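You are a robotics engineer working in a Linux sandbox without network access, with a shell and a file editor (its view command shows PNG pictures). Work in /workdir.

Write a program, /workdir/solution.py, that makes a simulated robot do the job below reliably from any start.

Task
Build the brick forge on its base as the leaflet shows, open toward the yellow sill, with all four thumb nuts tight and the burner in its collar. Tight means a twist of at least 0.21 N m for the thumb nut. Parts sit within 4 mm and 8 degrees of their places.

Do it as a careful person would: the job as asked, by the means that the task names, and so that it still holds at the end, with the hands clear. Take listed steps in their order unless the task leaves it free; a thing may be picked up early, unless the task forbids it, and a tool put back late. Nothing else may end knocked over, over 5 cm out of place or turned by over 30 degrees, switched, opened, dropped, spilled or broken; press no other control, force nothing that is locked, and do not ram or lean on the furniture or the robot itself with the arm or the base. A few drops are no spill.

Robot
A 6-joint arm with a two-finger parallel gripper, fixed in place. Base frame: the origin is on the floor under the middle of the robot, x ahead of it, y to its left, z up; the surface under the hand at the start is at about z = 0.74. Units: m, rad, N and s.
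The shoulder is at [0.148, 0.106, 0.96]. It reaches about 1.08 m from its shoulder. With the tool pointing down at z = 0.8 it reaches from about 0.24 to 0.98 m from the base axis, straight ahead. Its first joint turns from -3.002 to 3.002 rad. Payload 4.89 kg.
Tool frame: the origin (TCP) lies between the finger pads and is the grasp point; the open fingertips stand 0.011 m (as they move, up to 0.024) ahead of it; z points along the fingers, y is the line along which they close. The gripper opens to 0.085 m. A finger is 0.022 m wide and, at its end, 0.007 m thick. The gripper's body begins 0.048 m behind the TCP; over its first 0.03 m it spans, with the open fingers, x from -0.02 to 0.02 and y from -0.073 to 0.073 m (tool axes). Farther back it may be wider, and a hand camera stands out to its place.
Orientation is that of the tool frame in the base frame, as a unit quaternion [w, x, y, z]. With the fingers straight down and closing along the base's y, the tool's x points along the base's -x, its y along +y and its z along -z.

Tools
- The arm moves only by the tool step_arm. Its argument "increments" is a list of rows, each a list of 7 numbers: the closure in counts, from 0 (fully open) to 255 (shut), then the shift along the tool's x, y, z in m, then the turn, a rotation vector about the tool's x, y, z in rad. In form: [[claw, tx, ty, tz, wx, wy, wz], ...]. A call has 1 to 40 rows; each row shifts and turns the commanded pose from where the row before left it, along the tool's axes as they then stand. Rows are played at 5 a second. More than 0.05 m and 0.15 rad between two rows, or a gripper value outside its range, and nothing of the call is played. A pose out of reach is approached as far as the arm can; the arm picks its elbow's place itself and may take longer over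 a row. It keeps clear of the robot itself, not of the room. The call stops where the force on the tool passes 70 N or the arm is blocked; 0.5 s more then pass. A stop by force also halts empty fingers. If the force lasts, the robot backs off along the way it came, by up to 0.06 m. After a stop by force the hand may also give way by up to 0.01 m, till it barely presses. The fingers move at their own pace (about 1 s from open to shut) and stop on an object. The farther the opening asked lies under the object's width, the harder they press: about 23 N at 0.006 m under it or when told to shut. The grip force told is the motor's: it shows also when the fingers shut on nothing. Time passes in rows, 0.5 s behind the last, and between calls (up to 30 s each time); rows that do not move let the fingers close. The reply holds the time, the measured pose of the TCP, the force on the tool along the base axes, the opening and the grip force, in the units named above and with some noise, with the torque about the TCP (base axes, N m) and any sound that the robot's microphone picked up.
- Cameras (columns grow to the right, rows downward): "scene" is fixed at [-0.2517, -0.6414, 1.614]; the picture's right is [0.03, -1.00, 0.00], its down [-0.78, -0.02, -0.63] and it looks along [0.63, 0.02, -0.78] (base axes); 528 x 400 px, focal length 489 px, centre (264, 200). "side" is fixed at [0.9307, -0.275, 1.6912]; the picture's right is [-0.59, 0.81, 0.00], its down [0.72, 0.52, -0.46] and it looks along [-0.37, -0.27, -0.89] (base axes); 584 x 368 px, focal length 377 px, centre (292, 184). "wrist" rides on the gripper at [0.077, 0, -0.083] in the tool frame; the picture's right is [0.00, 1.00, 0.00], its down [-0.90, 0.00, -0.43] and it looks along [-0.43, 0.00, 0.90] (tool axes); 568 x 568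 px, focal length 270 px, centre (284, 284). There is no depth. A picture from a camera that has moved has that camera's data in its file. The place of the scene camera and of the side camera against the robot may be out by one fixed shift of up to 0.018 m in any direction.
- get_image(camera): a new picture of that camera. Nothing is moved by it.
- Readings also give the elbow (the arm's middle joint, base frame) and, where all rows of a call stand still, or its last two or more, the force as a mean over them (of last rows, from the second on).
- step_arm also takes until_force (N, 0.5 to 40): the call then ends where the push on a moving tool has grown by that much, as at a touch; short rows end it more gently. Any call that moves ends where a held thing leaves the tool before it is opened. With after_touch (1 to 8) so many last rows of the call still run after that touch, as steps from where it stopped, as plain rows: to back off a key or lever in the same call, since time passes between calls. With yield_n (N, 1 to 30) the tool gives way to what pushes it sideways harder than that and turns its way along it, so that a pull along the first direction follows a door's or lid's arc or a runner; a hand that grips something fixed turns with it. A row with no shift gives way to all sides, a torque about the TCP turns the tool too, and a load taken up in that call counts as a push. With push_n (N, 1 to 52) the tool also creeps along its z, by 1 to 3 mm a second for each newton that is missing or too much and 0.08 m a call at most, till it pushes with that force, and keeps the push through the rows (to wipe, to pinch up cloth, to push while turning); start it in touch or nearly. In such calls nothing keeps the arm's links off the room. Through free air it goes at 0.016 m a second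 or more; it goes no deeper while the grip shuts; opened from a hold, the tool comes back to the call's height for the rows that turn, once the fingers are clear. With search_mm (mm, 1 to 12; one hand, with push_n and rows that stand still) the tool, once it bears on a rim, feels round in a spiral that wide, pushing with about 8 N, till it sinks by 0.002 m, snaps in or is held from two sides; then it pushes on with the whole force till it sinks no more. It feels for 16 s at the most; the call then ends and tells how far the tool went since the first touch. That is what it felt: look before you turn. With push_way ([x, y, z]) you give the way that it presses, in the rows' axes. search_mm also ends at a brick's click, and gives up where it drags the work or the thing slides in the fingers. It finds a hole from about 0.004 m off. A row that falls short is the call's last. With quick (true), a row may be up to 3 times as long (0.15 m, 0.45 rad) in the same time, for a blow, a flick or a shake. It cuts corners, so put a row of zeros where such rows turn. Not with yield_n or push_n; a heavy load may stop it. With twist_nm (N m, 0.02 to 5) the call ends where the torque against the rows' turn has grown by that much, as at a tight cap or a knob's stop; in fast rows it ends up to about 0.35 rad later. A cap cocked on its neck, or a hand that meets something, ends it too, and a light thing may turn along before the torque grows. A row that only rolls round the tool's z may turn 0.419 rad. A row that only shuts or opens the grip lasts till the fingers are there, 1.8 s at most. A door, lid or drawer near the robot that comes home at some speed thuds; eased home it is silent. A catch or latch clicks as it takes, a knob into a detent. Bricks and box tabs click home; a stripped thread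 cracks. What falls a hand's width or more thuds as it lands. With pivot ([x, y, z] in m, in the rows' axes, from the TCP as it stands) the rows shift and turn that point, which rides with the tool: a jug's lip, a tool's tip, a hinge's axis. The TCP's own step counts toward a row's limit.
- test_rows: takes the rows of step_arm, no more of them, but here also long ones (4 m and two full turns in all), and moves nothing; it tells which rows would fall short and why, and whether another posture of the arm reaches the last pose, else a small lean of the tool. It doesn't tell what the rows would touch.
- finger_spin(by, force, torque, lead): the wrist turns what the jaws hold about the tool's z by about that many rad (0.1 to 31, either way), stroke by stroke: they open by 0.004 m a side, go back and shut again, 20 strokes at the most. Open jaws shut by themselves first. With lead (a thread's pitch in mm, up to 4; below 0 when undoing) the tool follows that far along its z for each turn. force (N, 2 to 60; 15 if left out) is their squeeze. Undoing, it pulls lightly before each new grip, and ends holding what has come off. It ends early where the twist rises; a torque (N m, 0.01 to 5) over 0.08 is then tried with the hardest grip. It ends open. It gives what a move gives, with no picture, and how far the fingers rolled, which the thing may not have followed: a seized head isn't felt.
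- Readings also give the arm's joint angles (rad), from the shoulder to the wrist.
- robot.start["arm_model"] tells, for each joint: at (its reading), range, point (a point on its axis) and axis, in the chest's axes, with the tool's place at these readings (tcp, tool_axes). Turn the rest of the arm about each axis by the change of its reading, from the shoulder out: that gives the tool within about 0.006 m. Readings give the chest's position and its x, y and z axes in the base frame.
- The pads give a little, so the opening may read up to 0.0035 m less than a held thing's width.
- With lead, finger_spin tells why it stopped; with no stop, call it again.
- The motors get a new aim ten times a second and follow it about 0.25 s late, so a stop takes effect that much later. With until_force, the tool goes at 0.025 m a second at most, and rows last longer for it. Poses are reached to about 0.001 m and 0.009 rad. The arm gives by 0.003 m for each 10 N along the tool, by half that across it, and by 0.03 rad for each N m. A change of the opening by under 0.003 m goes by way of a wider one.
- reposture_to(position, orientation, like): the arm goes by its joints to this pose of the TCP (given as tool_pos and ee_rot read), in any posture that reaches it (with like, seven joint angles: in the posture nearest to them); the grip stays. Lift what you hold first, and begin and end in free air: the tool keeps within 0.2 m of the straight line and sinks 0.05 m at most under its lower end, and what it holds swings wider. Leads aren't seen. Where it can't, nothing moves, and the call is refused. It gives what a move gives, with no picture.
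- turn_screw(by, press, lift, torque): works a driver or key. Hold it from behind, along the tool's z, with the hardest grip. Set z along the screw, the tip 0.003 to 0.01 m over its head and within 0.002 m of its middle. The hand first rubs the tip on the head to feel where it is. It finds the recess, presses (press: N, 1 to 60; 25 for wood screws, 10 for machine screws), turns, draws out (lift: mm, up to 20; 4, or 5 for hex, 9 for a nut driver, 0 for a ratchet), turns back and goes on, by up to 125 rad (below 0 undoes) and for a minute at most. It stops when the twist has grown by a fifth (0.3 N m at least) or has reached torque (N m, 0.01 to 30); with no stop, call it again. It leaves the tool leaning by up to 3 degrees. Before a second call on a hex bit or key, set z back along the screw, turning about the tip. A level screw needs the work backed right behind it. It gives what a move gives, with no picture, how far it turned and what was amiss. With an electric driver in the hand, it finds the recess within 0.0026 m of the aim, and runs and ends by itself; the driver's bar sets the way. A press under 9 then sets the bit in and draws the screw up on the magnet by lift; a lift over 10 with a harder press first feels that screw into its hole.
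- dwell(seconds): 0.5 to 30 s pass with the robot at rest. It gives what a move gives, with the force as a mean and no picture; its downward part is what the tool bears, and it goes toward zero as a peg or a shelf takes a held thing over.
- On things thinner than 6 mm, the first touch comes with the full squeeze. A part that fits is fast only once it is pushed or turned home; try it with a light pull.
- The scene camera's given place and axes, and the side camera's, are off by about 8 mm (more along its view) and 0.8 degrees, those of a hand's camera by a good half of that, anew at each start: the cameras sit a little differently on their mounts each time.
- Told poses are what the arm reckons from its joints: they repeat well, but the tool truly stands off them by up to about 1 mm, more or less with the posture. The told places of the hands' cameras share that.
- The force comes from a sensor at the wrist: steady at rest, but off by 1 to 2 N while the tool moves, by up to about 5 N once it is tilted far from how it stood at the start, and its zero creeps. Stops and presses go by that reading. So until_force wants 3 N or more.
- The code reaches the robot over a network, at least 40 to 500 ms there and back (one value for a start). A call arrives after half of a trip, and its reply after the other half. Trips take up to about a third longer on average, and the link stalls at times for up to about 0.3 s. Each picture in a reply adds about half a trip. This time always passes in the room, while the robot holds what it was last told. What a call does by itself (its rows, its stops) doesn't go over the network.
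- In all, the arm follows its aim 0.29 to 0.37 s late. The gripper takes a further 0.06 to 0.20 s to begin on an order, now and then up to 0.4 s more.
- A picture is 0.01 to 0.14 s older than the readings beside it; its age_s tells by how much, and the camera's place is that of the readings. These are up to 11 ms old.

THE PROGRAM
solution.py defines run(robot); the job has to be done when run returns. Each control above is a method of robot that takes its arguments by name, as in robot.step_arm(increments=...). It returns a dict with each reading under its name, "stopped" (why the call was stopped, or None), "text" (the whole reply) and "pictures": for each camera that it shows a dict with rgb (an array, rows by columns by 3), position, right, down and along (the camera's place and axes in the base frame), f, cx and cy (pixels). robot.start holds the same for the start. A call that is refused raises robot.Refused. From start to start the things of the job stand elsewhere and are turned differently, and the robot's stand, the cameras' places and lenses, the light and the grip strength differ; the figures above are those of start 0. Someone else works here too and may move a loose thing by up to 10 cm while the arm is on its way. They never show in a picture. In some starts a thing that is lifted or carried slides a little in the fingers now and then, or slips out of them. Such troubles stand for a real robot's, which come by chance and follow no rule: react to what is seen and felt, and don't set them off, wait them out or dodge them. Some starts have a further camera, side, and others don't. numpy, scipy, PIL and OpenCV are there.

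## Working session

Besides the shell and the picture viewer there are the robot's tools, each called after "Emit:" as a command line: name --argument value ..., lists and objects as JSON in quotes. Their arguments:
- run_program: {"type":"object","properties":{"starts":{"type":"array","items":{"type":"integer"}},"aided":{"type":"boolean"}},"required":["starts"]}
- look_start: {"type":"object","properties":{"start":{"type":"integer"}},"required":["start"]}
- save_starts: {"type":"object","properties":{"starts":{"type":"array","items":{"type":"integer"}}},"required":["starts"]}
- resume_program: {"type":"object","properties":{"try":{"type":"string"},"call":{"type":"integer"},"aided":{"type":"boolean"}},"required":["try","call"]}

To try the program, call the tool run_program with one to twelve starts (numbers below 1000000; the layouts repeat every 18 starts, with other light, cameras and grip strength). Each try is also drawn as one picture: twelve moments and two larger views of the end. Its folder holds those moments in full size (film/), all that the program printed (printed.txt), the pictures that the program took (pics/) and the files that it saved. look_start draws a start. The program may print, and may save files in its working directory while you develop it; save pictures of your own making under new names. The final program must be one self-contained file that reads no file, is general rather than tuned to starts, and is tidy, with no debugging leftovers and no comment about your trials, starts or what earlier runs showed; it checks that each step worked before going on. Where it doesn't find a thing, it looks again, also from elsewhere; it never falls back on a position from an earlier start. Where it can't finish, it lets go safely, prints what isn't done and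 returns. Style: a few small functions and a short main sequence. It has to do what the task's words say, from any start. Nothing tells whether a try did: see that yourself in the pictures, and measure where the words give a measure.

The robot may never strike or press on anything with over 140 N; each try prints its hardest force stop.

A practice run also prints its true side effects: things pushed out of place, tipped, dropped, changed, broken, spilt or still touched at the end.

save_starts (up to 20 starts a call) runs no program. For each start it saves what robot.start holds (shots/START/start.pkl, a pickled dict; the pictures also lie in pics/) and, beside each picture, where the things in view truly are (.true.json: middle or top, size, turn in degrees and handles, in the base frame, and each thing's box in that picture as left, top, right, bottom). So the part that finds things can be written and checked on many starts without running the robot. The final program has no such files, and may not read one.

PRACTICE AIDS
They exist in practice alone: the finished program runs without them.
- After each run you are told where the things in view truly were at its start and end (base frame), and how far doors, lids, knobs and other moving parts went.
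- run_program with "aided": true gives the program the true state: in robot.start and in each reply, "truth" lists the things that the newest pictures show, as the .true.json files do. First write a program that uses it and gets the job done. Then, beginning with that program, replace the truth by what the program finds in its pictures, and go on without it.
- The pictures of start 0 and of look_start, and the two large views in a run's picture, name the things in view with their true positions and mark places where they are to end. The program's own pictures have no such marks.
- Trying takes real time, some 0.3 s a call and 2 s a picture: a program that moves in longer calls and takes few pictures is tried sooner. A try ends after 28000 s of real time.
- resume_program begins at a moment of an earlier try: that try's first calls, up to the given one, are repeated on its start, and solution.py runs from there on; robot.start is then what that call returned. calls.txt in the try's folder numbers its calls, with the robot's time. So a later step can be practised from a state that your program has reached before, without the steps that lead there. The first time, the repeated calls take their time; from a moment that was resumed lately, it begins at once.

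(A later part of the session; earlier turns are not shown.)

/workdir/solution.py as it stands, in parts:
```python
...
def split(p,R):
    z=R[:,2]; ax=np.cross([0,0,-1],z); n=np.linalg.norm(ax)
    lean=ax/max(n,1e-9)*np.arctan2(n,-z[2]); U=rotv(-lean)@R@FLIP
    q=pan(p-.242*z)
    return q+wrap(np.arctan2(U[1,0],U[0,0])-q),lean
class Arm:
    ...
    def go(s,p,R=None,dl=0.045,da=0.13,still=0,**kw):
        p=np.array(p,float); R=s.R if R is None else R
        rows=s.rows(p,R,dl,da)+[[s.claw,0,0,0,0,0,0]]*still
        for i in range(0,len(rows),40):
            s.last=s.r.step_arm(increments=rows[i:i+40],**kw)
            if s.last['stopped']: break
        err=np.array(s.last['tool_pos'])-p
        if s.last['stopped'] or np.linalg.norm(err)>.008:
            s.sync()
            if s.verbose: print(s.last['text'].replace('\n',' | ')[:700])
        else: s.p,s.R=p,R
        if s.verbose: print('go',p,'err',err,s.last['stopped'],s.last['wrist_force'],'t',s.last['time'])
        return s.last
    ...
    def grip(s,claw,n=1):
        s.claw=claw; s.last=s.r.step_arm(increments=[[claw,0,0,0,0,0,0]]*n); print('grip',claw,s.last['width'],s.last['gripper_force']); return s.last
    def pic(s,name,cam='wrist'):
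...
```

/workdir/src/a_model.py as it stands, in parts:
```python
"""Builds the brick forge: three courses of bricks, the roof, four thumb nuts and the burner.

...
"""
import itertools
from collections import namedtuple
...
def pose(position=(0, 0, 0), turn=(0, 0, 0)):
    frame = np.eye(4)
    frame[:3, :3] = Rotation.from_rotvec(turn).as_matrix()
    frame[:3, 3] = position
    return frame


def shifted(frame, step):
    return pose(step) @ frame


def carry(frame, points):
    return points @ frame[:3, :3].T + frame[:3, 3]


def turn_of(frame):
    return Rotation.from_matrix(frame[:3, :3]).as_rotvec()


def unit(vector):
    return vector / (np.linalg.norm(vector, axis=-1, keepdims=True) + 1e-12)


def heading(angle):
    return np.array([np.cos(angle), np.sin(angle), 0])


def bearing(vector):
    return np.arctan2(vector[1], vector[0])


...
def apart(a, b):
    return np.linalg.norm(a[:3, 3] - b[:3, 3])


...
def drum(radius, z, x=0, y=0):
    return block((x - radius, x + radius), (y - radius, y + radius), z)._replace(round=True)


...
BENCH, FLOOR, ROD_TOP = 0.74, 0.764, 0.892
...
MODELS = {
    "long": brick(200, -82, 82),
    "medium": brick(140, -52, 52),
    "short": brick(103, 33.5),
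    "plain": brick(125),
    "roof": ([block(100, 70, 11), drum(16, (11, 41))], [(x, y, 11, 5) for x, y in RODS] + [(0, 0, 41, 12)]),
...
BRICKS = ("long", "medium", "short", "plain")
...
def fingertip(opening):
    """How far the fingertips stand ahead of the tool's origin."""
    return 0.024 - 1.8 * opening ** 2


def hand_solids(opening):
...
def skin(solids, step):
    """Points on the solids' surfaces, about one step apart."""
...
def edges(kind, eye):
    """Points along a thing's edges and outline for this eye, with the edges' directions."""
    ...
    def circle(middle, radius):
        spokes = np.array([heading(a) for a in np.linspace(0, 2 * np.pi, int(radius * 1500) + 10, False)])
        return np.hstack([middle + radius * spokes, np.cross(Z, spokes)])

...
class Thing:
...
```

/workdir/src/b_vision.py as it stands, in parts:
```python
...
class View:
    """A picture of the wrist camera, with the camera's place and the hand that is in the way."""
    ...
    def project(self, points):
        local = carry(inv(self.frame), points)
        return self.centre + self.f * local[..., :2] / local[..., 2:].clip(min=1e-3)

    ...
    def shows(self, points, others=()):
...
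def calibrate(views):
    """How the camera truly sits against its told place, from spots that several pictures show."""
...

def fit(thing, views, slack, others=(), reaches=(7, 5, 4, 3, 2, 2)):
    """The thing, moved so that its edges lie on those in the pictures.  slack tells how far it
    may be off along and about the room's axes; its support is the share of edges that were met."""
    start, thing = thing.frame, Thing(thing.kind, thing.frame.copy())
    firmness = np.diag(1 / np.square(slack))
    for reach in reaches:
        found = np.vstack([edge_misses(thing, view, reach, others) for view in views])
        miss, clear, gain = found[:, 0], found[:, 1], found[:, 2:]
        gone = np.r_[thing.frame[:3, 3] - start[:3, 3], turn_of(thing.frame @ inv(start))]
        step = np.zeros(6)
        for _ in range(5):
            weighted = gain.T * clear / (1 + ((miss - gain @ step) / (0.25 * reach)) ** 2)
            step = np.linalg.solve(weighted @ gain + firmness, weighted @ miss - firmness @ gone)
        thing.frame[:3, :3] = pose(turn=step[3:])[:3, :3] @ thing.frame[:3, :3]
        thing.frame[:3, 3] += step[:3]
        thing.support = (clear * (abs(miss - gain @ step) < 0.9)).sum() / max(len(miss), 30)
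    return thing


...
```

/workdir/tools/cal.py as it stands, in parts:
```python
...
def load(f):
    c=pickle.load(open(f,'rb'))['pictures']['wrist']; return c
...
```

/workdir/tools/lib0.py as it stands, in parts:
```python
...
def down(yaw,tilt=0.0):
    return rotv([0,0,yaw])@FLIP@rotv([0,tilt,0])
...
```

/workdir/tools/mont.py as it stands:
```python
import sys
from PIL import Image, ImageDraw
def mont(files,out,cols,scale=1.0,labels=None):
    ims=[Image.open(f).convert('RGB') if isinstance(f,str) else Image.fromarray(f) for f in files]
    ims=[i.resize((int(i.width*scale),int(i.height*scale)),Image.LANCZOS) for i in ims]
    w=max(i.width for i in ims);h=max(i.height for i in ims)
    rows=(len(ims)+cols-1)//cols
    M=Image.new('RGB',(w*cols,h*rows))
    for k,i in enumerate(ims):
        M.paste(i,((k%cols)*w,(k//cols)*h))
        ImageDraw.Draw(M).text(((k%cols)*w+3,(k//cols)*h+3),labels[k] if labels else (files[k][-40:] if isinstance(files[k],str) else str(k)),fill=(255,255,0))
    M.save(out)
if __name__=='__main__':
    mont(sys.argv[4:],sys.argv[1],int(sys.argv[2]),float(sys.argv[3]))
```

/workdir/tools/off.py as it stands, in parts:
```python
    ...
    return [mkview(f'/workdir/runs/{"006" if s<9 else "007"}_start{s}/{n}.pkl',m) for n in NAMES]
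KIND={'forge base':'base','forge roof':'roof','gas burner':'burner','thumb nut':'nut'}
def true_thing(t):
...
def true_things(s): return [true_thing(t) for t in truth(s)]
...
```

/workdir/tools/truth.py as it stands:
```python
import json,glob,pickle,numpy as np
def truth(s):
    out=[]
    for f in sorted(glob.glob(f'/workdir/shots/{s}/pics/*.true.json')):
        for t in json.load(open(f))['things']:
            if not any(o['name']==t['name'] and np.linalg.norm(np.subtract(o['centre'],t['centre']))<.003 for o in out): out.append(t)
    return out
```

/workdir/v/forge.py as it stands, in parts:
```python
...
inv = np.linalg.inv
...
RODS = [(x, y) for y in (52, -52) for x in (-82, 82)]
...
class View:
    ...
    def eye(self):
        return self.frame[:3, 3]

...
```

View /workdir/start0/pics/000_scene.png

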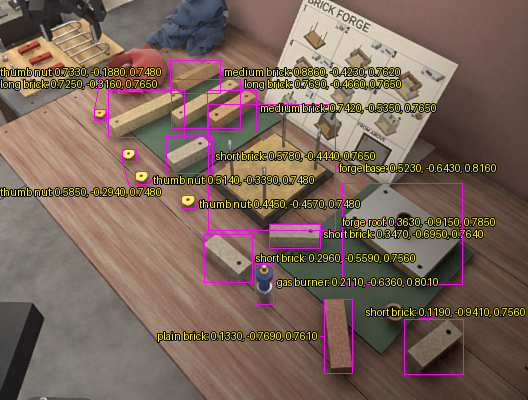

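View /workdir/v/a.png

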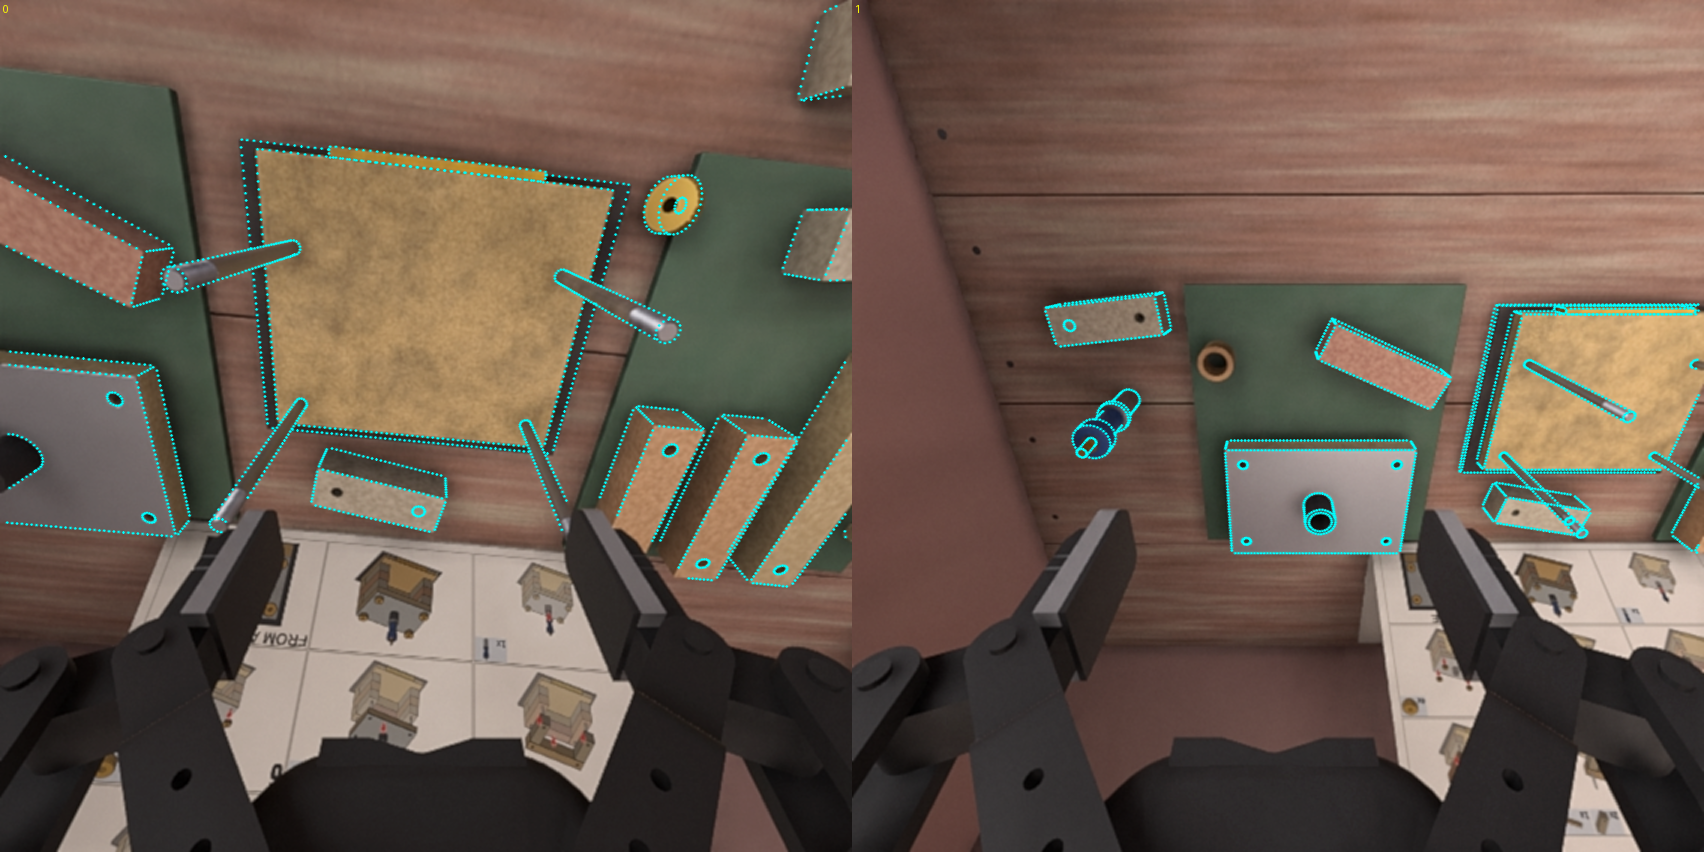

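```bash
cd /workdir && cat > src/c_arm.py <<'EOF'

# ---------------------------------------------------------------- the arm

SHOULDER = np.array([0.06, 0, 0.96])
DOWN = pose(turn=np.pi * Y)
OPEN = 0.085


def upright(position, yaw, tilt=0.0):
    """A pose of the tool that points down; a negative tilt leans the camera's side down."""
    return pose(position, yaw * Z) @ DOWN @ pose(turn=tilt * Y)


def wrist(position, way):
    """For a tool that points this way: the wrist's three joints, and the tool's pose at no roll."""
    hub = position - 0.242 * way
    out = hub - SHOULDER
    side = heading(bearing(out) + np.arccos(min(1, 0.134 / np.hypot(*out[:2]))))
    ahead = unit(np.cross(way, side))
    frame = pose(position)
    frame[:3, :3] = np.column_stack([-ahead, np.cross(ahead, way), way])
    return np.array([hub, hub - 0.1 * ahead, hub - 0.1 * ahead - 0.134 * side]), frame


def roll_of(tool):
    return turn_of(inv(wrist(tool[:3, 3], tool[:3, 2])[1]) @ tool)[2]


def reachable(tool):
    joints, level = wrist(tool[:3, 3], tool[:3, 2])
    return (0.2 < np.linalg.norm(joints[2] - SHOULDER) < 0.808 and abs(roll_of(tool)) < 2.9
            and level[:3, 1] @ (joints[1] - joints[2]) > 0.06)


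def path(start, end, stride=0.045):
    """Poses a row apart on the straight way, on which the wrist rolls within its range."""
    rolls = roll_of(start), roll_of(end)
    for count in itertools.count(int(apart(start, end) / stride) + 1):
        frames = [start]
        for share in np.arange(1, count + 1) / count:
            mixed = start + share * (end - start)
            frames.append(wrist(mixed[:3, 3], unit(mixed[:3, 2]))[1] @ pose(turn=np.interp(share, (0, 1), rolls) * Z))
            if np.linalg.norm(turn_of(inv(frames[-2]) @ frames[-1])) > 0.14:
                break
        else:
            return frames[1:]


class Arm:
    def __init__(self, robot):
        self.robot, self.reading, self.mount, self.claw = robot, robot.start, np.eye(4), 0

    @property
    def tool(self):
        frame = pose(self.reading["tool_pos"])
        frame[:3, :3] = Rotation.from_quat(np.roll(self.reading["ee_rot"], -1)).as_matrix()
        return frame

    @property
    def opening(self):
        return self.reading["width"]

    def play(self, frames, **options):
        """Goes through these poses; tells whether it got to the last one."""
        steps = [inv(a) @ b for a, b in zip([self.tool, *frames], frames)]
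        rows = [[self.claw, *step[:3, 3].tolist(), *turn_of(step).tolist()] for step in steps]
        for first in range(0, len(rows), 40):
            self.reading = self.robot.step_arm(increments=rows[first:first + 40], **options)
            if self.reading["stopped"]:
                return False
        return apart(self.tool, frames[-1]) < 0.008

    def move(self, *goals, stride=0.045):
        frames = [frame for a, b in zip([self.tool, *goals], goals) for frame in path(a, b, stride)]
        return self.play(frames + frames[-1:] * 2)

    def feel(self, goal, force, stride=0.004):
        """A slow move that ends at a touch; tells whether the way was free."""
        return self.play(path(self.tool, goal, stride), until_force=force)

    def grip(self, opening):
        self.claw = int(round(255 * (1 - min(opening, OPEN) / OPEN)))
        self.play([self.tool] * 3)

    def look(self):
        picture = self.robot.get_image(camera="wrist")["pictures"]["wrist"]
        return View(picture, self.tool, self.opening, self.mount)
EOF
cat > tools/t2.py <<'EOF'
from off import *
for s in range(18):
    T=true_things(s); b=T[0]
    out=[]
    for x,y in RODS:
        p=carry(b.frame,np.array([x/1000,y/1000,0.16]))
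        j,_=wrist(p,-Z); out.append(np.linalg.norm(j[2]-SHOULDER))
    j,_=wrist(carry(b.frame,np.array([0,0,0.27])),-Z)
    print(s,b.frame[:3,3],np.round(out,3),round(np.linalg.norm(j[2]-SHOULDER),3))
import pickle
r=pickle.load(open('/workdir/shots/0/start.pkl','rb'))
T=pose(r['tool_pos']); T[:3,:3]=Rotation.from_quat(np.roll(r['ee_rot'],-1)).as_matrix()
print(roll_of(T),r['joint angles'],reachable(T)); print(r['arm_model'])
print(r['pictures']['wrist']['position'],r['pictures']['wrist']['right'])
EOF
cd tools && python3 t2.py
```

```text
0 [ 0.5161 -0.6502  0.764 ] [0.802 0.648 0.784 0.627] 0.752
1 [ 0.4541 -0.6741  0.764 ] [0.734 0.772 0.634 0.677] 0.74
2 [ 0.4699 -0.7052  0.764 ] [0.769 0.805 0.669 0.709] 0.772
3 [ 0.63   -0.0659  0.764 ] [0.554 0.558 0.457 0.462] 0.556
4 [ 0.4274 -0.5617  0.764 ] [0.628 0.666 0.53  0.573] 0.641
5 [ 0.4789 -0.4912  0.764 ] [0.62  0.629 0.521 0.531] 0.618
6 [ 0.4976 -0.5813  0.764 ] [0.62  0.588 0.716 0.688] 0.692
7 [ 0.5547 -0.6254  0.764 ] [0.755 0.785 0.654 0.688] 0.755
8 [ 0.648 -0.005  0.764] [0.569 0.57  0.472 0.473] 0.568
9 [ 0.4801 -0.6181  0.764 ] [0.707 0.735 0.607 0.639] 0.709
10 [ 0.5107 -0.5854  0.764 ] [0.697 0.729 0.597 0.633] 0.702
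11 [ 0.687  -0.1142  0.764 ] [0.604 0.628 0.505 0.532] 0.611
12 [ 0.4853 -0.6498  0.764 ] [0.731 0.767 0.632 0.672] 0.736
13 [ 0.4355 -0.6483  0.764 ] [0.752 0.595 0.749 0.591] 0.711
14 [ 0.4916 -0.5645  0.764 ] [0.682 0.691 0.582 0.593] 0.676
15 [ 0.3841 -0.6031  0.764 ] [0.638 0.681 0.541 0.589] 0.653
16 [ 0.4582 -0.5489  0.764 ] [0.642 0.668 0.543 0.572] 0.647
17 [ 0.649  -0.0551  0.764 ] [0.559 0.585 0.462 0.491] 0.571
-0.6911848631151911 [-0.691, 0.187, 0.0, 1.527, 1.714, 1.571, -0.691] True
{'at': [-0.69132, 0.18692, 0.0, 1.52629, 1.71426, 1.57149, -0.69167], 'range': [[-2.96706, 2.96706], [-1.65806, 1.95477], [0.0, 0.0], [0.03491, 2.86234], [-1.15192, 4.76475], [-2.96706, 2.96706], [-3.05433, 3.05433]], 'point': [[0.06, 0.0, 0.0], [0.148, 0.1063, 0.0], [0.148, 0.1063, 0.0], [0.1253, -0.045, 0.4176], [0.4243, -0.2924, 0.3619], [0.5052, -0.1945, 0.3619], [0.5823, -0.2584, 0.262]], 'axis': [[0.0, 0.0, 1.0], [0.6376, 0.7704, 0.0], [0.0, 0.0, 0.0], [0.6376, 0.7704, 0.0], [-0.6376, -0.7704, 0.0], [-0.7704, 0.6376, -0.001], [0.0003, -0.0012, -1.0]], 'slides': [False, False, False, False, False, False, False], 'tcp': [0.5823, -0.2586, 0.12], 'tool_axes': [[-1.0, -0.0003, -0.0003], [-0.0003, 1.0, -0.0012], [0.0003, -0.0012, -1.0]]}
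[ 0.5049 -0.2588  1.1632] [0.0002 1.     0.    ]
```

```bash
cd /workdir && cat > src/e_plan.py <<'EOF'

# ---------------------------------------------------------------- planning

CELL, CELLS = 0.002, 800
WIDTHS = {"roof": 0.032, "nut": 0.030, "burner": 0.032, **dict.fromkeys(BRICKS, 0.036)}
Grip = namedtuple("Grip", "cost frame")
Plan = namedtuple("Plan", "cost grip opening goal release")


class Relief:
    """The heights of all that stands on the bench, as maps with ever wider margins."""

    def __init__(self, middle, ground, things):
        self.corner, self.heights = middle[:2] - CELL * CELLS / 2, ground.copy()
        for thing in things:
            points = thing.points(0.0015)
            np.maximum.at(self.heights, self.cells(points), points[:, 2].astype("f4"))
        discs = [cv2.getStructuringElement(cv2.MORPH_ELLIPSE, (size, size)) for size in (3, 5, 9)]
        self.maps = [cv2.dilate(self.heights, disc) + 0.002 for disc in discs]

    def cells(self, points):
        return tuple(((points[:, :2] - self.corner) / CELL).astype(int).clip(0, CELLS - 1).T)

    def cramp(self, points):
        """How tight it is for these points: nothing with ample room, infinite if they would touch."""
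        cells = self.cells(points)
        return next((cost for heights, cost in zip(self.maps, (np.inf, 6, 2)) if (heights[cells] > points[:, 2]).any()), 0)

    def room(self, tool, width):
        """The cost and the opening of the best way to stand here round a thing of this width."""
        if not reachable(tool):
            return np.inf, 0
        return min((cost + self.cramp(carry(tool, hand_points(width + spare))), width + spare)
                   for cost, spare in ((0, 0.016), (2, 0.010), (5, 0.006)))


@functools.cache
def hand_points(opening):
    solids = hand_solids(opening)
    body = [solid._replace(half=solid.half + 0.002) for solid in solids[6:]]
    return np.vstack([skin(solids[:6] + body, 0.005), skin([drum(50, (-300, -200))], 0.02)])


@functools.cache
def grips(kind):
    """The ways to hold a thing, as poses of the tool in the thing's frame, the best first."""
    turns, leans = np.radians(np.arange(0, 360, 15)), (0, 10, -10, 20, -20, 30, -30, 40, 50)
    if kind in BRICKS:
        turns = (0, np.pi)
        spots = [(abs(x) / 6 + z / 3, x, z) for x in (0, 7, -7, 15, -15, 25, -25) for z in (2, 7, 11)]
    else:
        spots = {"roof": [(0, 0, 26), (2, 0, 32)], "nut": [(0, 0, 6), (3, 0, 9)], "burner": [(0, 0, 35)]}[kind]
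    pad, body = fingertip(WIDTHS[kind]) - 0.010, skin(MODELS[kind][0], 0.004)
    out = []
    for (cost, x, z), lean in itertools.product(spots, leans):
        for turn in turns:
            frame = upright((x / 1000, 0, z / 1000), turn, np.radians(lean)) @ pose(-pad * Z)
            if not inside(hand_solids(WIDTHS[kind] + 0.012), carry(inv(frame), body), 0.003):
                out.append(Grip(cost + abs(lean) / 5, frame))
    return sorted(out, key=lambda grip: grip.cost)


def inside(solids, points, margin):
    return any((abs(points - middle) < half + margin).all(1).any() for middle, half, _ in solids)


def above(tool, height):
    """The tool drawn back from a thing: upward, but square to the line along which it closes."""
    return shifted(tool, height * unit(Z - tool[2, 1] * tool[:3, 1]))


def plan(thing, goals, relief, ways, bound=np.inf):
    """The best of these grips with which the thing can be both taken and set down at a goal."""
    best, width = None, WIDTHS[thing.kind]
    for grip in ways:
        if grip.cost >= bound:
            break
        tool = thing.frame @ grip.frame
        cost, opening = relief.room(tool, width) if reachable(above(tool, 0.04)) else (np.inf, 0)
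        cost += grip.cost + 0.2 * abs(roll_of(tool)) + 3 * abs(tool[2, 1])
        for goal in goals:
            tool = goal @ grip.frame
            if cost < bound and reachable(shifted(tool, max(0.02, ROD_TOP + 0.03 - goal[2, 3]) * Z)):
                more, release = relief.room(tool, width)
                more += 0.2 * abs(roll_of(tool))
                if cost + more < bound:
                    bound = cost + more
                    best = Plan(bound, grip, opening, goal, release)
    return best
EOF
sed -i 's/^import itertools/import functools\nimport itertools/' src/a_model.py
cat > tools/t3.py <<'EOF'
from off import *
def slots():
    out=[]
    for level in range(3):
        z=.016+.032*level
        if level==1: out+=[("medium",(-.082,0,z),(90,270)),("medium",(.082,0,z),(90,270)),("plain",(0,.052,z),(0,180))]
        else: out+=[("long",(0,.052,z),(0,180)),("short",(-.082,-.0185,z),(270,)),("short",(.082,-.0185,z),(270,))]
    out+=[("roof",(0,0,.107),(0,180))]+[("nut",(x/1000,y/1000,.126),range(0,360,45)) for x,y in RODS]+[("burner",(0,0,.165),range(0,360,30))]
    return out
for s in map(int,sys.argv[1:]):
    T=true_things(s); b=T[0]; loose=T[1:]; built=[b]; t0=time.time(); out=[]
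    for kind,p,yaws in slots():
        goals=[b.frame@pose(p,np.radians(y)*Z) for y in yaws]
        best=None
        for t in loose:
            if t.kind!=kind: continue
            R=Relief(b.frame[:3,3],np.full((CELLS,CELLS),BENCH,'f4'),built+[o for o in loose if o is not t])
            pl=plan(t,goals,R,grips(kind))
            if best is None or (pl and (best[0] is None or pl.cost<best[0].cost)): best=pl,t
        if best is None: out.append(kind+' none'); continue
        pl,t=best; loose.remove(t); built.append(Thing(kind,goals[0]))
        out.append(f'{kind[:3]} '+(f'{pl.cost:.0f}/{np.degrees(np.arccos(-pl.grip.frame[2,2])):.0f}' if pl else 'XXX'))
    print(s,round(time.time()-t0),', '.join(out))
EOF
cd tools && python3 t3.py $(seq 0 17)
```

```text
0 5 lon 8/10, sho 5/0, sho 5/0, med 1/0, med 3/10, pla 1/0, lon 1/0, sho 1/0, sho 3/10, roo 4/20, nut 0/0, nut 0/0, nut 0/0, nut 0/0, bur 0/0
1 4 lon 8/10, sho 5/0, sho 5/0, med 1/0, med 1/0, pla 1/0, lon 1/0, sho 7/30, sho XXX, roo 4/20, nut 0/0, nut 0/0, nut 0/0, nut 2/0, bur 6/30
2 3 lon 15/10, sho 5/0, sho 5/0, med 1/0, med 1/0, pla 1/0, lon 1/0, sho 1/0, sho 1/0, roo 2/10, nut 0/0, nut 2/10, nut 0/0, nut 0/0, bur 4/20
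3 3 lon 7/10, sho 4/0, sho 5/0, med 1/0, med 1/0, pla 1/0, lon 1/0, sho 1/0, sho 1/0, roo 0/0, nut 0/0, nut 0/0, nut 0/0, nut 0/0, bur 0/0
4 4 lon 8/10, sho 5/0, sho 5/0, med 1/0, med 1/0, pla 1/0, lon 1/0, sho 1/0, sho 6/0, roo 0/0, nut 0/0, nut 0/0, nut 0/0, nut 0/0, bur 0/0
5 4 lon 8/10, sho 5/0, sho 5/0, med 1/0, med 1/0, pla 1/0, lon 1/0, sho 1/0, sho 1/0, roo 0/0, nut 0/0, nut 0/0, nut 0/0, nut 0/0, bur 0/0
6 4 lon 8/10, sho 5/0, sho 5/0, med 1/0, med 1/0, pla 1/0, lon 1/0, sho 1/0, sho 2/0, roo 2/10, nut 0/0, nut 0/0, nut 0/0, nut 2/10, bur 0/0
7 3 lon 8/10, sho 4/0, sho 5/0, med 1/0, med 4/0, pla 1/0, lon 5/20, sho 1/0, sho 1/0, roo 2/10, nut 0/0, nut 0/0, nut 0/0, nut 0/0, bur 0/0
8 4 lon 7/10, sho 4/0, sho 5/0, med 1/0, med 1/0, pla 4/0, lon 1/0, sho 1/0, sho 1/0, roo 0/0, nut 0/0, nut 0/0, nut 0/nan, nut 0/0, bur 0/0
9 3 lon 8/10, sho 4/0, sho 5/0, med 1/0, med 4/0, pla 1/0, lon 1/0, sho 1/0, sho 1/0, roo 0/0, nut 0/0, nut 0/0, nut 0/0, nut 0/0, bur 2/10
10 4 lon 8/10, sho 5/0, sho 5/0, med 1/0, med 3/0, pla 1/0, lon 3/10, sho 1/0, sho 1/0, roo 0/0, nut 0/0, nut 0/0, nut 0/0, nut 0/0, bur 2/10
11 6 lon 8/10, sho 5/0, sho 15/40, med 1/0, med 1/0, pla 1/0, lon 1/0, sho 1/0, sho 2/0, roo 0/0, nut 0/0, nut 0/0, nut 0/0, nut 0/0, bur 0/0
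12 6 lon 7/10, sho 5/0, sho 19/40, med 1/0, med 1/0, pla 1/0, lon 2/0, sho 1/0, sho 3/10, roo 4/20, nut 0/nan, nut 0/0, nut 0/0, nut 0/0, bur 2/10
13 4 lon 10/10, sho 5/0, sho 5/0, med 1/0, med 1/0, pla 1/0, lon 1/0, sho 1/0, sho 1/0, roo 2/10, nut 0/0, nut 0/0, nut 0/0, nut 0/0, bur 0/0
14 5 lon 8/10, sho 4/0, sho 5/0, med 1/0, med 2/0, pla 1/0, lon 1/0, sho 1/0, sho 1/0, roo 0/0, nut 0/nan, nut 0/0, nut 0/0, nut 0/0, bur 0/0
15 4 lon 8/10, sho 5/0, sho 5/0, med 1/0, med 1/0, pla 1/0, lon 1/0, sho 1/0, sho 2/0, roo 0/0, nut 0/0, nut 0/0, nut 0/0, nut 0/0, bur 0/0
16 6 lon 15/10, sho 5/0, sho 5/0, med 1/0, med 2/0, pla 1/0, lon 1/0, sho 1/0, sho 1/0, roo 0/0, nut 0/0, nut 0/nan, nut 0/0, nut 0/0, bur 0/0
17 4 lon 7/10, sho 4/0, sho 5/0, med 1/0, med 1/0, pla 1/0, lon 1/0, sho 1/0, sho 1/0, roo 0/0, nut 0/0, nut 0/nan, nut 0/0, nut 1/0, bur 0/nan/workdir/tools/t3.py:22: RuntimeWarning: invalid value encountered in arccos
  out.append(f'{kind[:3]} '+(f'{pl.cost:.0f}/{np.degrees(np.arccos(-pl.grip.frame[2,2])):.0f}' if pl else 'XXX'))
```

```bash
cd /workdir && python3 - <<'EOF'
import re
s=open('src/b_vision.py').read()
s=s.replace('''def fit(thing, views, slack, others=(), reaches=(7, 5, 4, 3, 2, 2)):
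    """The thing, moved so that its edges lie on those in the pictures.  slack tells how far it
    may be off along and about the room's axes; its support is the share of edges that were met."""
    start, thing = thing.frame, Thing(thing.kind, thing.frame.copy())
    firmness = np.diag(1 / np.square(slack))
''','''def fit(thing, views, slack, others=(), reaches=(7, 5, 4, 3, 2, 2)):
    """The thing, moved so that its edges lie on those in the pictures.  slack tells how far it
    may be off along and about its own axes; its support is the share of edges that were met."""
    start, thing = thing.frame, Thing(thing.kind, thing.frame.copy())
    axes = np.kron(np.eye(2), start[:3, :3])
    firmness = axes / np.square(slack) @ axes.T
''')
open('src/b_vision.py','w').write(s)
EOF
cat > tools/exp1.py <<'EOF'

import pickle
from PIL import Image
np.set_printoptions(precision=4,suppress=True,linewidth=170)
KIND={'forge base':'base','forge roof':'roof','gas burner':'burner','thumb nut':'nut'}
def true_thing(t):
    k=KIND.get(t['name'],t['name'].split()[0]); F=pose(t['centre'],np.radians(t['yaw']+180*(k=='short'))*Z)
    if k=='base': F=F@pose((0,.01,-.052))
    if k=='roof': F=F@pose((0,0,-.015))
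    return Thing(k,F)
def draw(view,things,name,others=()):
    im=cv2.resize(view.rgb,None,fx=1.5,fy=1.5,interpolation=cv2.INTER_CUBIC)
    for t in things:
        p,_=edges(t.kind,carry(inv(t.frame),view.eye)); p=carry(t.frame,p); p=p[view.shows(p,[*things,*others])]
        if len(p):
            for u,v in (view.project(p)+.5)*1.5-.5: cv2.circle(im,(int(u*16),int(v*16)),10,(0,255,255),-1,cv2.LINE_AA,4)
    Image.fromarray(im).save(name+'.png')
def slots():
    out=[]
    for level in range(3):
        z=.016+.032*level
        if level==1: out+=[("medium",(-.082,0,z),(90,270)),("medium",(.082,0,z),(90,270)),("plain",(0,.052,z),(0,180))]
        else: out+=[("long",(0,.052,z),(0,180)),("short",(-.082,-.0185,z),(270,)),("short",(.082,-.0185,z),(270,))]
    out+=[("roof",(0,0,.107),(0,180))]+[("nut",(x/1000,y/1000,.126),range(0,360,45)) for x,y in RODS]+[("burner",(0,0,.165),range(0,360,30))]
    return out
def say(arm,tag):
    r=arm.reading; print('  ',tag,r['tool_pos'],'F',r['wrist_force'],'T',r['torque'],'w',r['width'],r['gripper_force'],r['stopped'], [l for l in r['text'].split('\n') if 'sound' in l.lower() or 'heard' in l.lower()])
def at(T,z):
    T=T.copy(); T[2,3]=max(z,T[2,3]); return T
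def travel(arm,T,z=.97):
    ok=arm.move(at(arm.tool,z),at(T,z),T)
    if not ok: print('travel failed',arm.reading['text'])
def dv(a,b):
    return np.round((a[:3,3]-b[:3,3])*1000,1),np.round(np.degrees(turn_of(a@inv(b))),1)
def run(robot):
    arm=Arm(robot); T=[true_thing(t) for t in robot.start['truth']]
    T=[t for i,t in enumerate(T) if all(apart(t.frame,o.frame)>.003 for o in T[:i])]
    base=[t for t in T if t.kind=='base'][0]; loose=[t for t in T if t is not base]; print([t.kind for t in T])
    c=base.frame[:3,3]; h=0 if c[1]>-.3 else -np.pi/4; V=[]
    for yaw,tilt,u,v,dz in [(0,0,0,-.1,.4),(0,0,-.33,-.1,.31),(0,0,.33,-.1,.31),(1.3,-.35,.04,-.06,.27),(1.3,0,-.02,.03,.21),(-1.3,.35,.13,.03,.21),(0,0,0,.03,.21)]:
        arm.move(upright(c+v*heading(h)+u*heading(h-np.pi/2)+dz*Z,h+yaw,tilt)); V.append(arm.look())
    arm.mount=calibrate(V); print(arm.mount[:3,3],turn_of(arm.mount))
    for v in V: v.frame=v.told@arm.mount
    base=fit(base,V,[.01]*3+[.003,.003,.1]); loose=[fit(t,V,[.01]*3+[.2]*3) for t in loose]; built=[]
    for n,(kind,p,yaws) in enumerate(slots()):
        goals=[base.frame@pose(p,np.radians(y)*Z) for y in yaws]
        forge=[Thing(k,base.frame@f) for k,f in built]
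        opts=[(plan(t,goals,Relief(c,np.full((CELLS,CELLS),BENCH,'f4'),[base]+forge+[o for o in loose if o is not t]),grips(kind)),t) for t in loose if t.kind==kind]
        pl,t=min([o for o in opts if o[0]],key=lambda o:o[0].cost); loose.remove(t); rel=inv(base.frame)@pl.goal
        print(n,kind,pl.cost,pl.opening,pl.release)
        arm.claw=0
        for up in (.10,.045):
            (travel(arm,above(t.frame@pl.grip.frame,up),.95) if up>.05 else arm.move(above(t.frame@pl.grip.frame,up))); v=arm.look()
            f=fit(t,[v],[.005,.005,.001,.01,.01,.05],loose+[base]); print('  pick fit',dv(f.frame,t.frame),round(f.support,2)); t=f
        draw(v,[t],f'p{n}')
        arm.grip(pl.opening); arm.move(above(t.frame@pl.grip.frame,.04)); arm.feel(t.frame@pl.grip.frame,5); say(arm,'down')
        arm.grip(0); say(arm,'shut'); hold=inv(pl.grip.frame)
        lift=max(.02,ROD_TOP+.008-(pl.goal[2,3]+skin(t.solids,.01)[:,2].min())) if kind!='burner' else .055
        if kind=='plain': lift=.05
        travel(arm,shifted(pl.goal,lift*Z)@inv(hold),.95 if kind!='burner' else 1.04); say(arm,'hover')
        for k in range(3):
            v=arm.look(); forge=[Thing(k_,base.frame@f) for k_,f in built]
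            held=fit(Thing(kind,arm.tool@hold),[v],[.004,.001,.004,.004,.1,.004] if kind in BRICKS else [.002,.002,.003,.02,.02,.1],reaches=(14,10,7,4,3,3))
            b=fit(base,[v],[.003,.003,.001,.002,.002,.03],[held]+forge)
            print('  held',dv(inv(arm.tool)@held.frame,hold),round(held.support,2),'base',dv(b.frame,base.frame),round(b.support,2))
            if k==0: draw(v,[held,b],f'h{n}',forge)
            hold=inv(arm.tool)@held.frame; base=b; goal=base.frame@rel
            if kind=='nut': hold=pose(hold[:3,3])@pose(turn=turn_of(inv(pl.grip.frame)))
            arm.move(shifted(goal,lift*Z)@inv(hold))
        if kind=='nut':
            arm.feel(shifted(goal,.004*Z)@inv(hold),4,.002); say(arm,'on rod'); print(arm.tool@hold[:,3]); draw(arm.look(),[],f'n{n}')
            for k in range(3):
                arm.reading=robot.finger_spin(by=31,torque=.3,lead=1.25); print(arm.reading['text'].replace('\n',' | ')); draw(arm.look(),[],f'n{n}_{k}')
                if k>=1: break
        else:
            ok=arm.feel(shifted(goal,.005*Z)@inv(hold),8); say(arm,f'in {ok}')
            ok=arm.feel(shifted(goal,-.004*Z)@inv(hold),4,.0015); say(arm,f'seat {ok}'); print('  ',dv(arm.tool@hold,goal))
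            arm.grip(pl.release); say(arm,'open')
        arm.move(at(shifted(arm.tool,.04*Z),.95)); v=arm.look()
        b=fit(base,[v],[.003,.003,.001,.002,.002,.03],[Thing(kind,goal)]+forge); f=fit(Thing(kind,goal),[v],[.003]*3+[.03]*3,forge+[b]); print('  after: base',dv(b.frame,base.frame),round(b.support,2),'part',dv(f.frame,goal),round(f.support,2)); base=b
        built.append((kind,rel))
    arm.move(shifted(arm.tool,.1*Z))
EOF
cat src/[a-e]_*.py tools/exp1.py > solution.py
```

```text
(no output)
```

Emit:
run_program --starts '[8]' --aided true

```text
start 8: the program ran to its end; ended at 670 s after 327 calls; force stops 0; side effects: forge roof was dropped, not set down; thumb nut was dropped, not set down; thumb nut was dropped, not set down; thumb nut was dropped, not set down; picture: runs/009_start8/film.png
truly, at the start (base frame, m): forge base middle [0.638, -0.005, 0.816], turned -90.0 degrees; long brick middle [0.723, 0.314, 0.765], turned 0.0 degrees; short brick middle [0.557, -0.501, 0.756], turned 16.0 degrees; short brick middle [0.498, -0.171, 0.762], turned 9.0 degrees; medium brick middle [0.753, 0.178, 0.765], turned 0.0 degrees; medium brick middle [0.753, 0.246, 0.765], turned 1.0 degrees; plain brick middle [0.789, -0.054, 0.756], turned -94.0 degrees; long brick middle [0.75, 0.385, 0.765], turned -8.0 degrees; short brick middle [0.474, 0.306, 0.756], turned -100.0 degrees; short brick middle [0.46, 0.14, 0.756], turned -170.0 degrees; forge roof middle [0.754, -0.29, 0.785], turned -90.0 degrees; gas burner middle [0.44, -0.326, 0.801], turned 149.0 degrees; thumb nut middle [0.461, 0.074, 0.748], turned 56.0 degrees; thumb nut middle [0.608, 0.2, 0.757], turned 151.0 degrees; thumb nut middle [0.496, 0.429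, 0.748], turned 72.0 degrees; thumb nut middle [0.422, 0.202, 0.748], turned -103.0 degrees
truly, at the end (base frame, m): forge base middle [0.647, 0.009, 0.816], turned -85.0 degrees; long brick middle [0.708, 0.015, 0.78], turned 95.0 degrees; short brick middle [0.645, -0.073, 0.78], turned 5.0 degrees; short brick middle [0.631, 0.089, 0.78], turned 5.0 degrees; medium brick middle [0.649, 0.091, 0.812], turned 6.0 degrees; medium brick middle [0.663, -0.072, 0.812], turned 5.0 degrees; plain brick middle [0.708, 0.015, 0.812], turned 96.0 degrees; long brick middle [0.708, 0.015, 0.844], turned -85.0 degrees; short brick middle [0.499, 0.299, 0.756], turned -90.0 degrees; short brick middle [0.645, -0.077, 0.844], turned 1.0 degrees; forge roof middle [0.785, -0.222, 0.784], turned -76.0 degrees; gas burner middle [0.653, -0.027, 0.824], turned -180.0 degrees; thumb nut middle [0.834, -0.028, 0.755], turned -133.0 degrees; thumb nut middle [0.638, 0.038, 0.772], turned -58.0 degrees; thumb nut middle [0.486, 0.015, 0.748], turned -88.0 degrees; thumb nut middle [0.686, -0.188, 0.764], turned -165.0 degrees
6082, -0.0844, 0.9159] | ee_rot: [0.008, -0.042, 0.999, 0.001] | wrist_force: [0.4, -0.2, 0.3] | mean force: [0.6, -0.2, 0.68] | torque: [0.05, 0.03, -0.03] | width: 0.0 | gripper_force: 19.5 | joint angles: [-0.4, 0.253, 0.0, 1.897, 2.164, 1.562, -0.483] | elbow: [0.1611, -0.035, 1.3709] | chest position: [-0.0001, -0.0001, 0.9598] | chest axes: [[1.0, 0.0, 0.0], [0.0, 1.0, 0.0], [0.0, 0.0, 1.0]] | heard: thud | fingers rolled: 2.618 | strokes: 2 | stopped: the grip shut on nothing
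time: 632.2 | tool_pos: [0.6082, -0.0844, 0.9159] | ee_rot: [0.008, -0.042, 0.999, 0.001] | wrist_force: [0.4, -0.3, 0.5] | mean force: [0.38, -0.45, 0.63] | torque: [0.08, 0.02, -0.02] | width: 0.0 | gripper_force: 19.5 | joint angles: [-0.4, 0.253, 0.0, 1.897, 2.164, 1.562, -0.483] | elbow: [0.1611, -0.035, 1.3709] | chest position: [-0.0001, -0.0001, 0.9598] | chest axes: [[1.0, 0.0, 0.0], [0.0, 1.0, 0.0], [0.0, 0.0, 1.0]] | fingers rolled: 0.0 | strokes: 0 | stopped: the jaws are shut, and hold nothing
  after: base (array([-0.2, -1.2, -0.3]), array([-0. , -0.1, -0. ])) 0.41 part (array([-0.9,  1.3,  0.7]), array([0.1, 0.1, 0. ])) 0.27
14 burner 0.08584168182016562 0.048 0.048
  pick fit (array([ 0.6, -0.8, -0.7]), array([ 0.3, -0.3, -0. ])) 0.62
  pick fit (array([ 0.3, -0.4, -0.6]), array([ 0.1,  0.1, -0. ])) 0.62
   down [0.4407, -0.327, 0.8475] F [0.0, 0.2, 1.2] T [-0.01, -0.03, 0.01] w 0.0484 0.1 None []
   shut [0.4408, -0.327, 0.8476] F [0.3, 0.1, 1.4] T [0.01, 0.01, 0.01] w 0.0319 25.3 None []
   hover [0.6562, -0.0036, 1.0248] F [0.9, 0.4, -1.0] T [-0.06, 0.09, -0.01] w 0.0319 24.2 None []
  held (array([-0.6, -0.4,  0.2]), array([-0.1,  0.9, -0. ])) 0.63 base (array([-2. ,  4.8,  0.8]), array([0. , 0. , 0.4])) 0.82
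  held (array([-0.1,  0.3,  0.2]), array([-0.1,  0.3, -0. ])) 0.69 base (array([-0.1, -0.3,  0.9]), array([-0. ,  0.1,  0. ])) 0.85
  held (array([-0.4, -0.3,  0.5]), array([ 0.1, -0. , -0. ])) 0.65 base (array([ 0.2, -0.2,  0.7]), array([ 0. ,  0. , -0.1])) 0.86
   in True [0.6529, 0.0009, 0.9796] F [0.4, -0.2, -1.1] T [0.06, 0.05, -0.01] w 0.0319 25.0 None []
   seat True [0.6518, 0.0009, 0.9707] F [0.7, 0.4, -1.1] T [-0.02, 0.08, 0.0] w 0.0319 24.4 None []
   (array([-0.2, -0.5, -3.7]), array([-0.3, -0.3,  0.1]))
   open [0.6519, 0.0008, 0.9704] F [0.9, 0.5, 0.1] T [-0.04, 0.07, -0.03] w 0.0476 0.0 None ['heard: thud']
  after: base (array([-0.1,  0.1,  0.4]), array([ 0.,  0., -0.])) 0.85 part (array([ 0.9, -0.3,  0.8]), array([0.6, 0.2, 0. ])) 0.24
```

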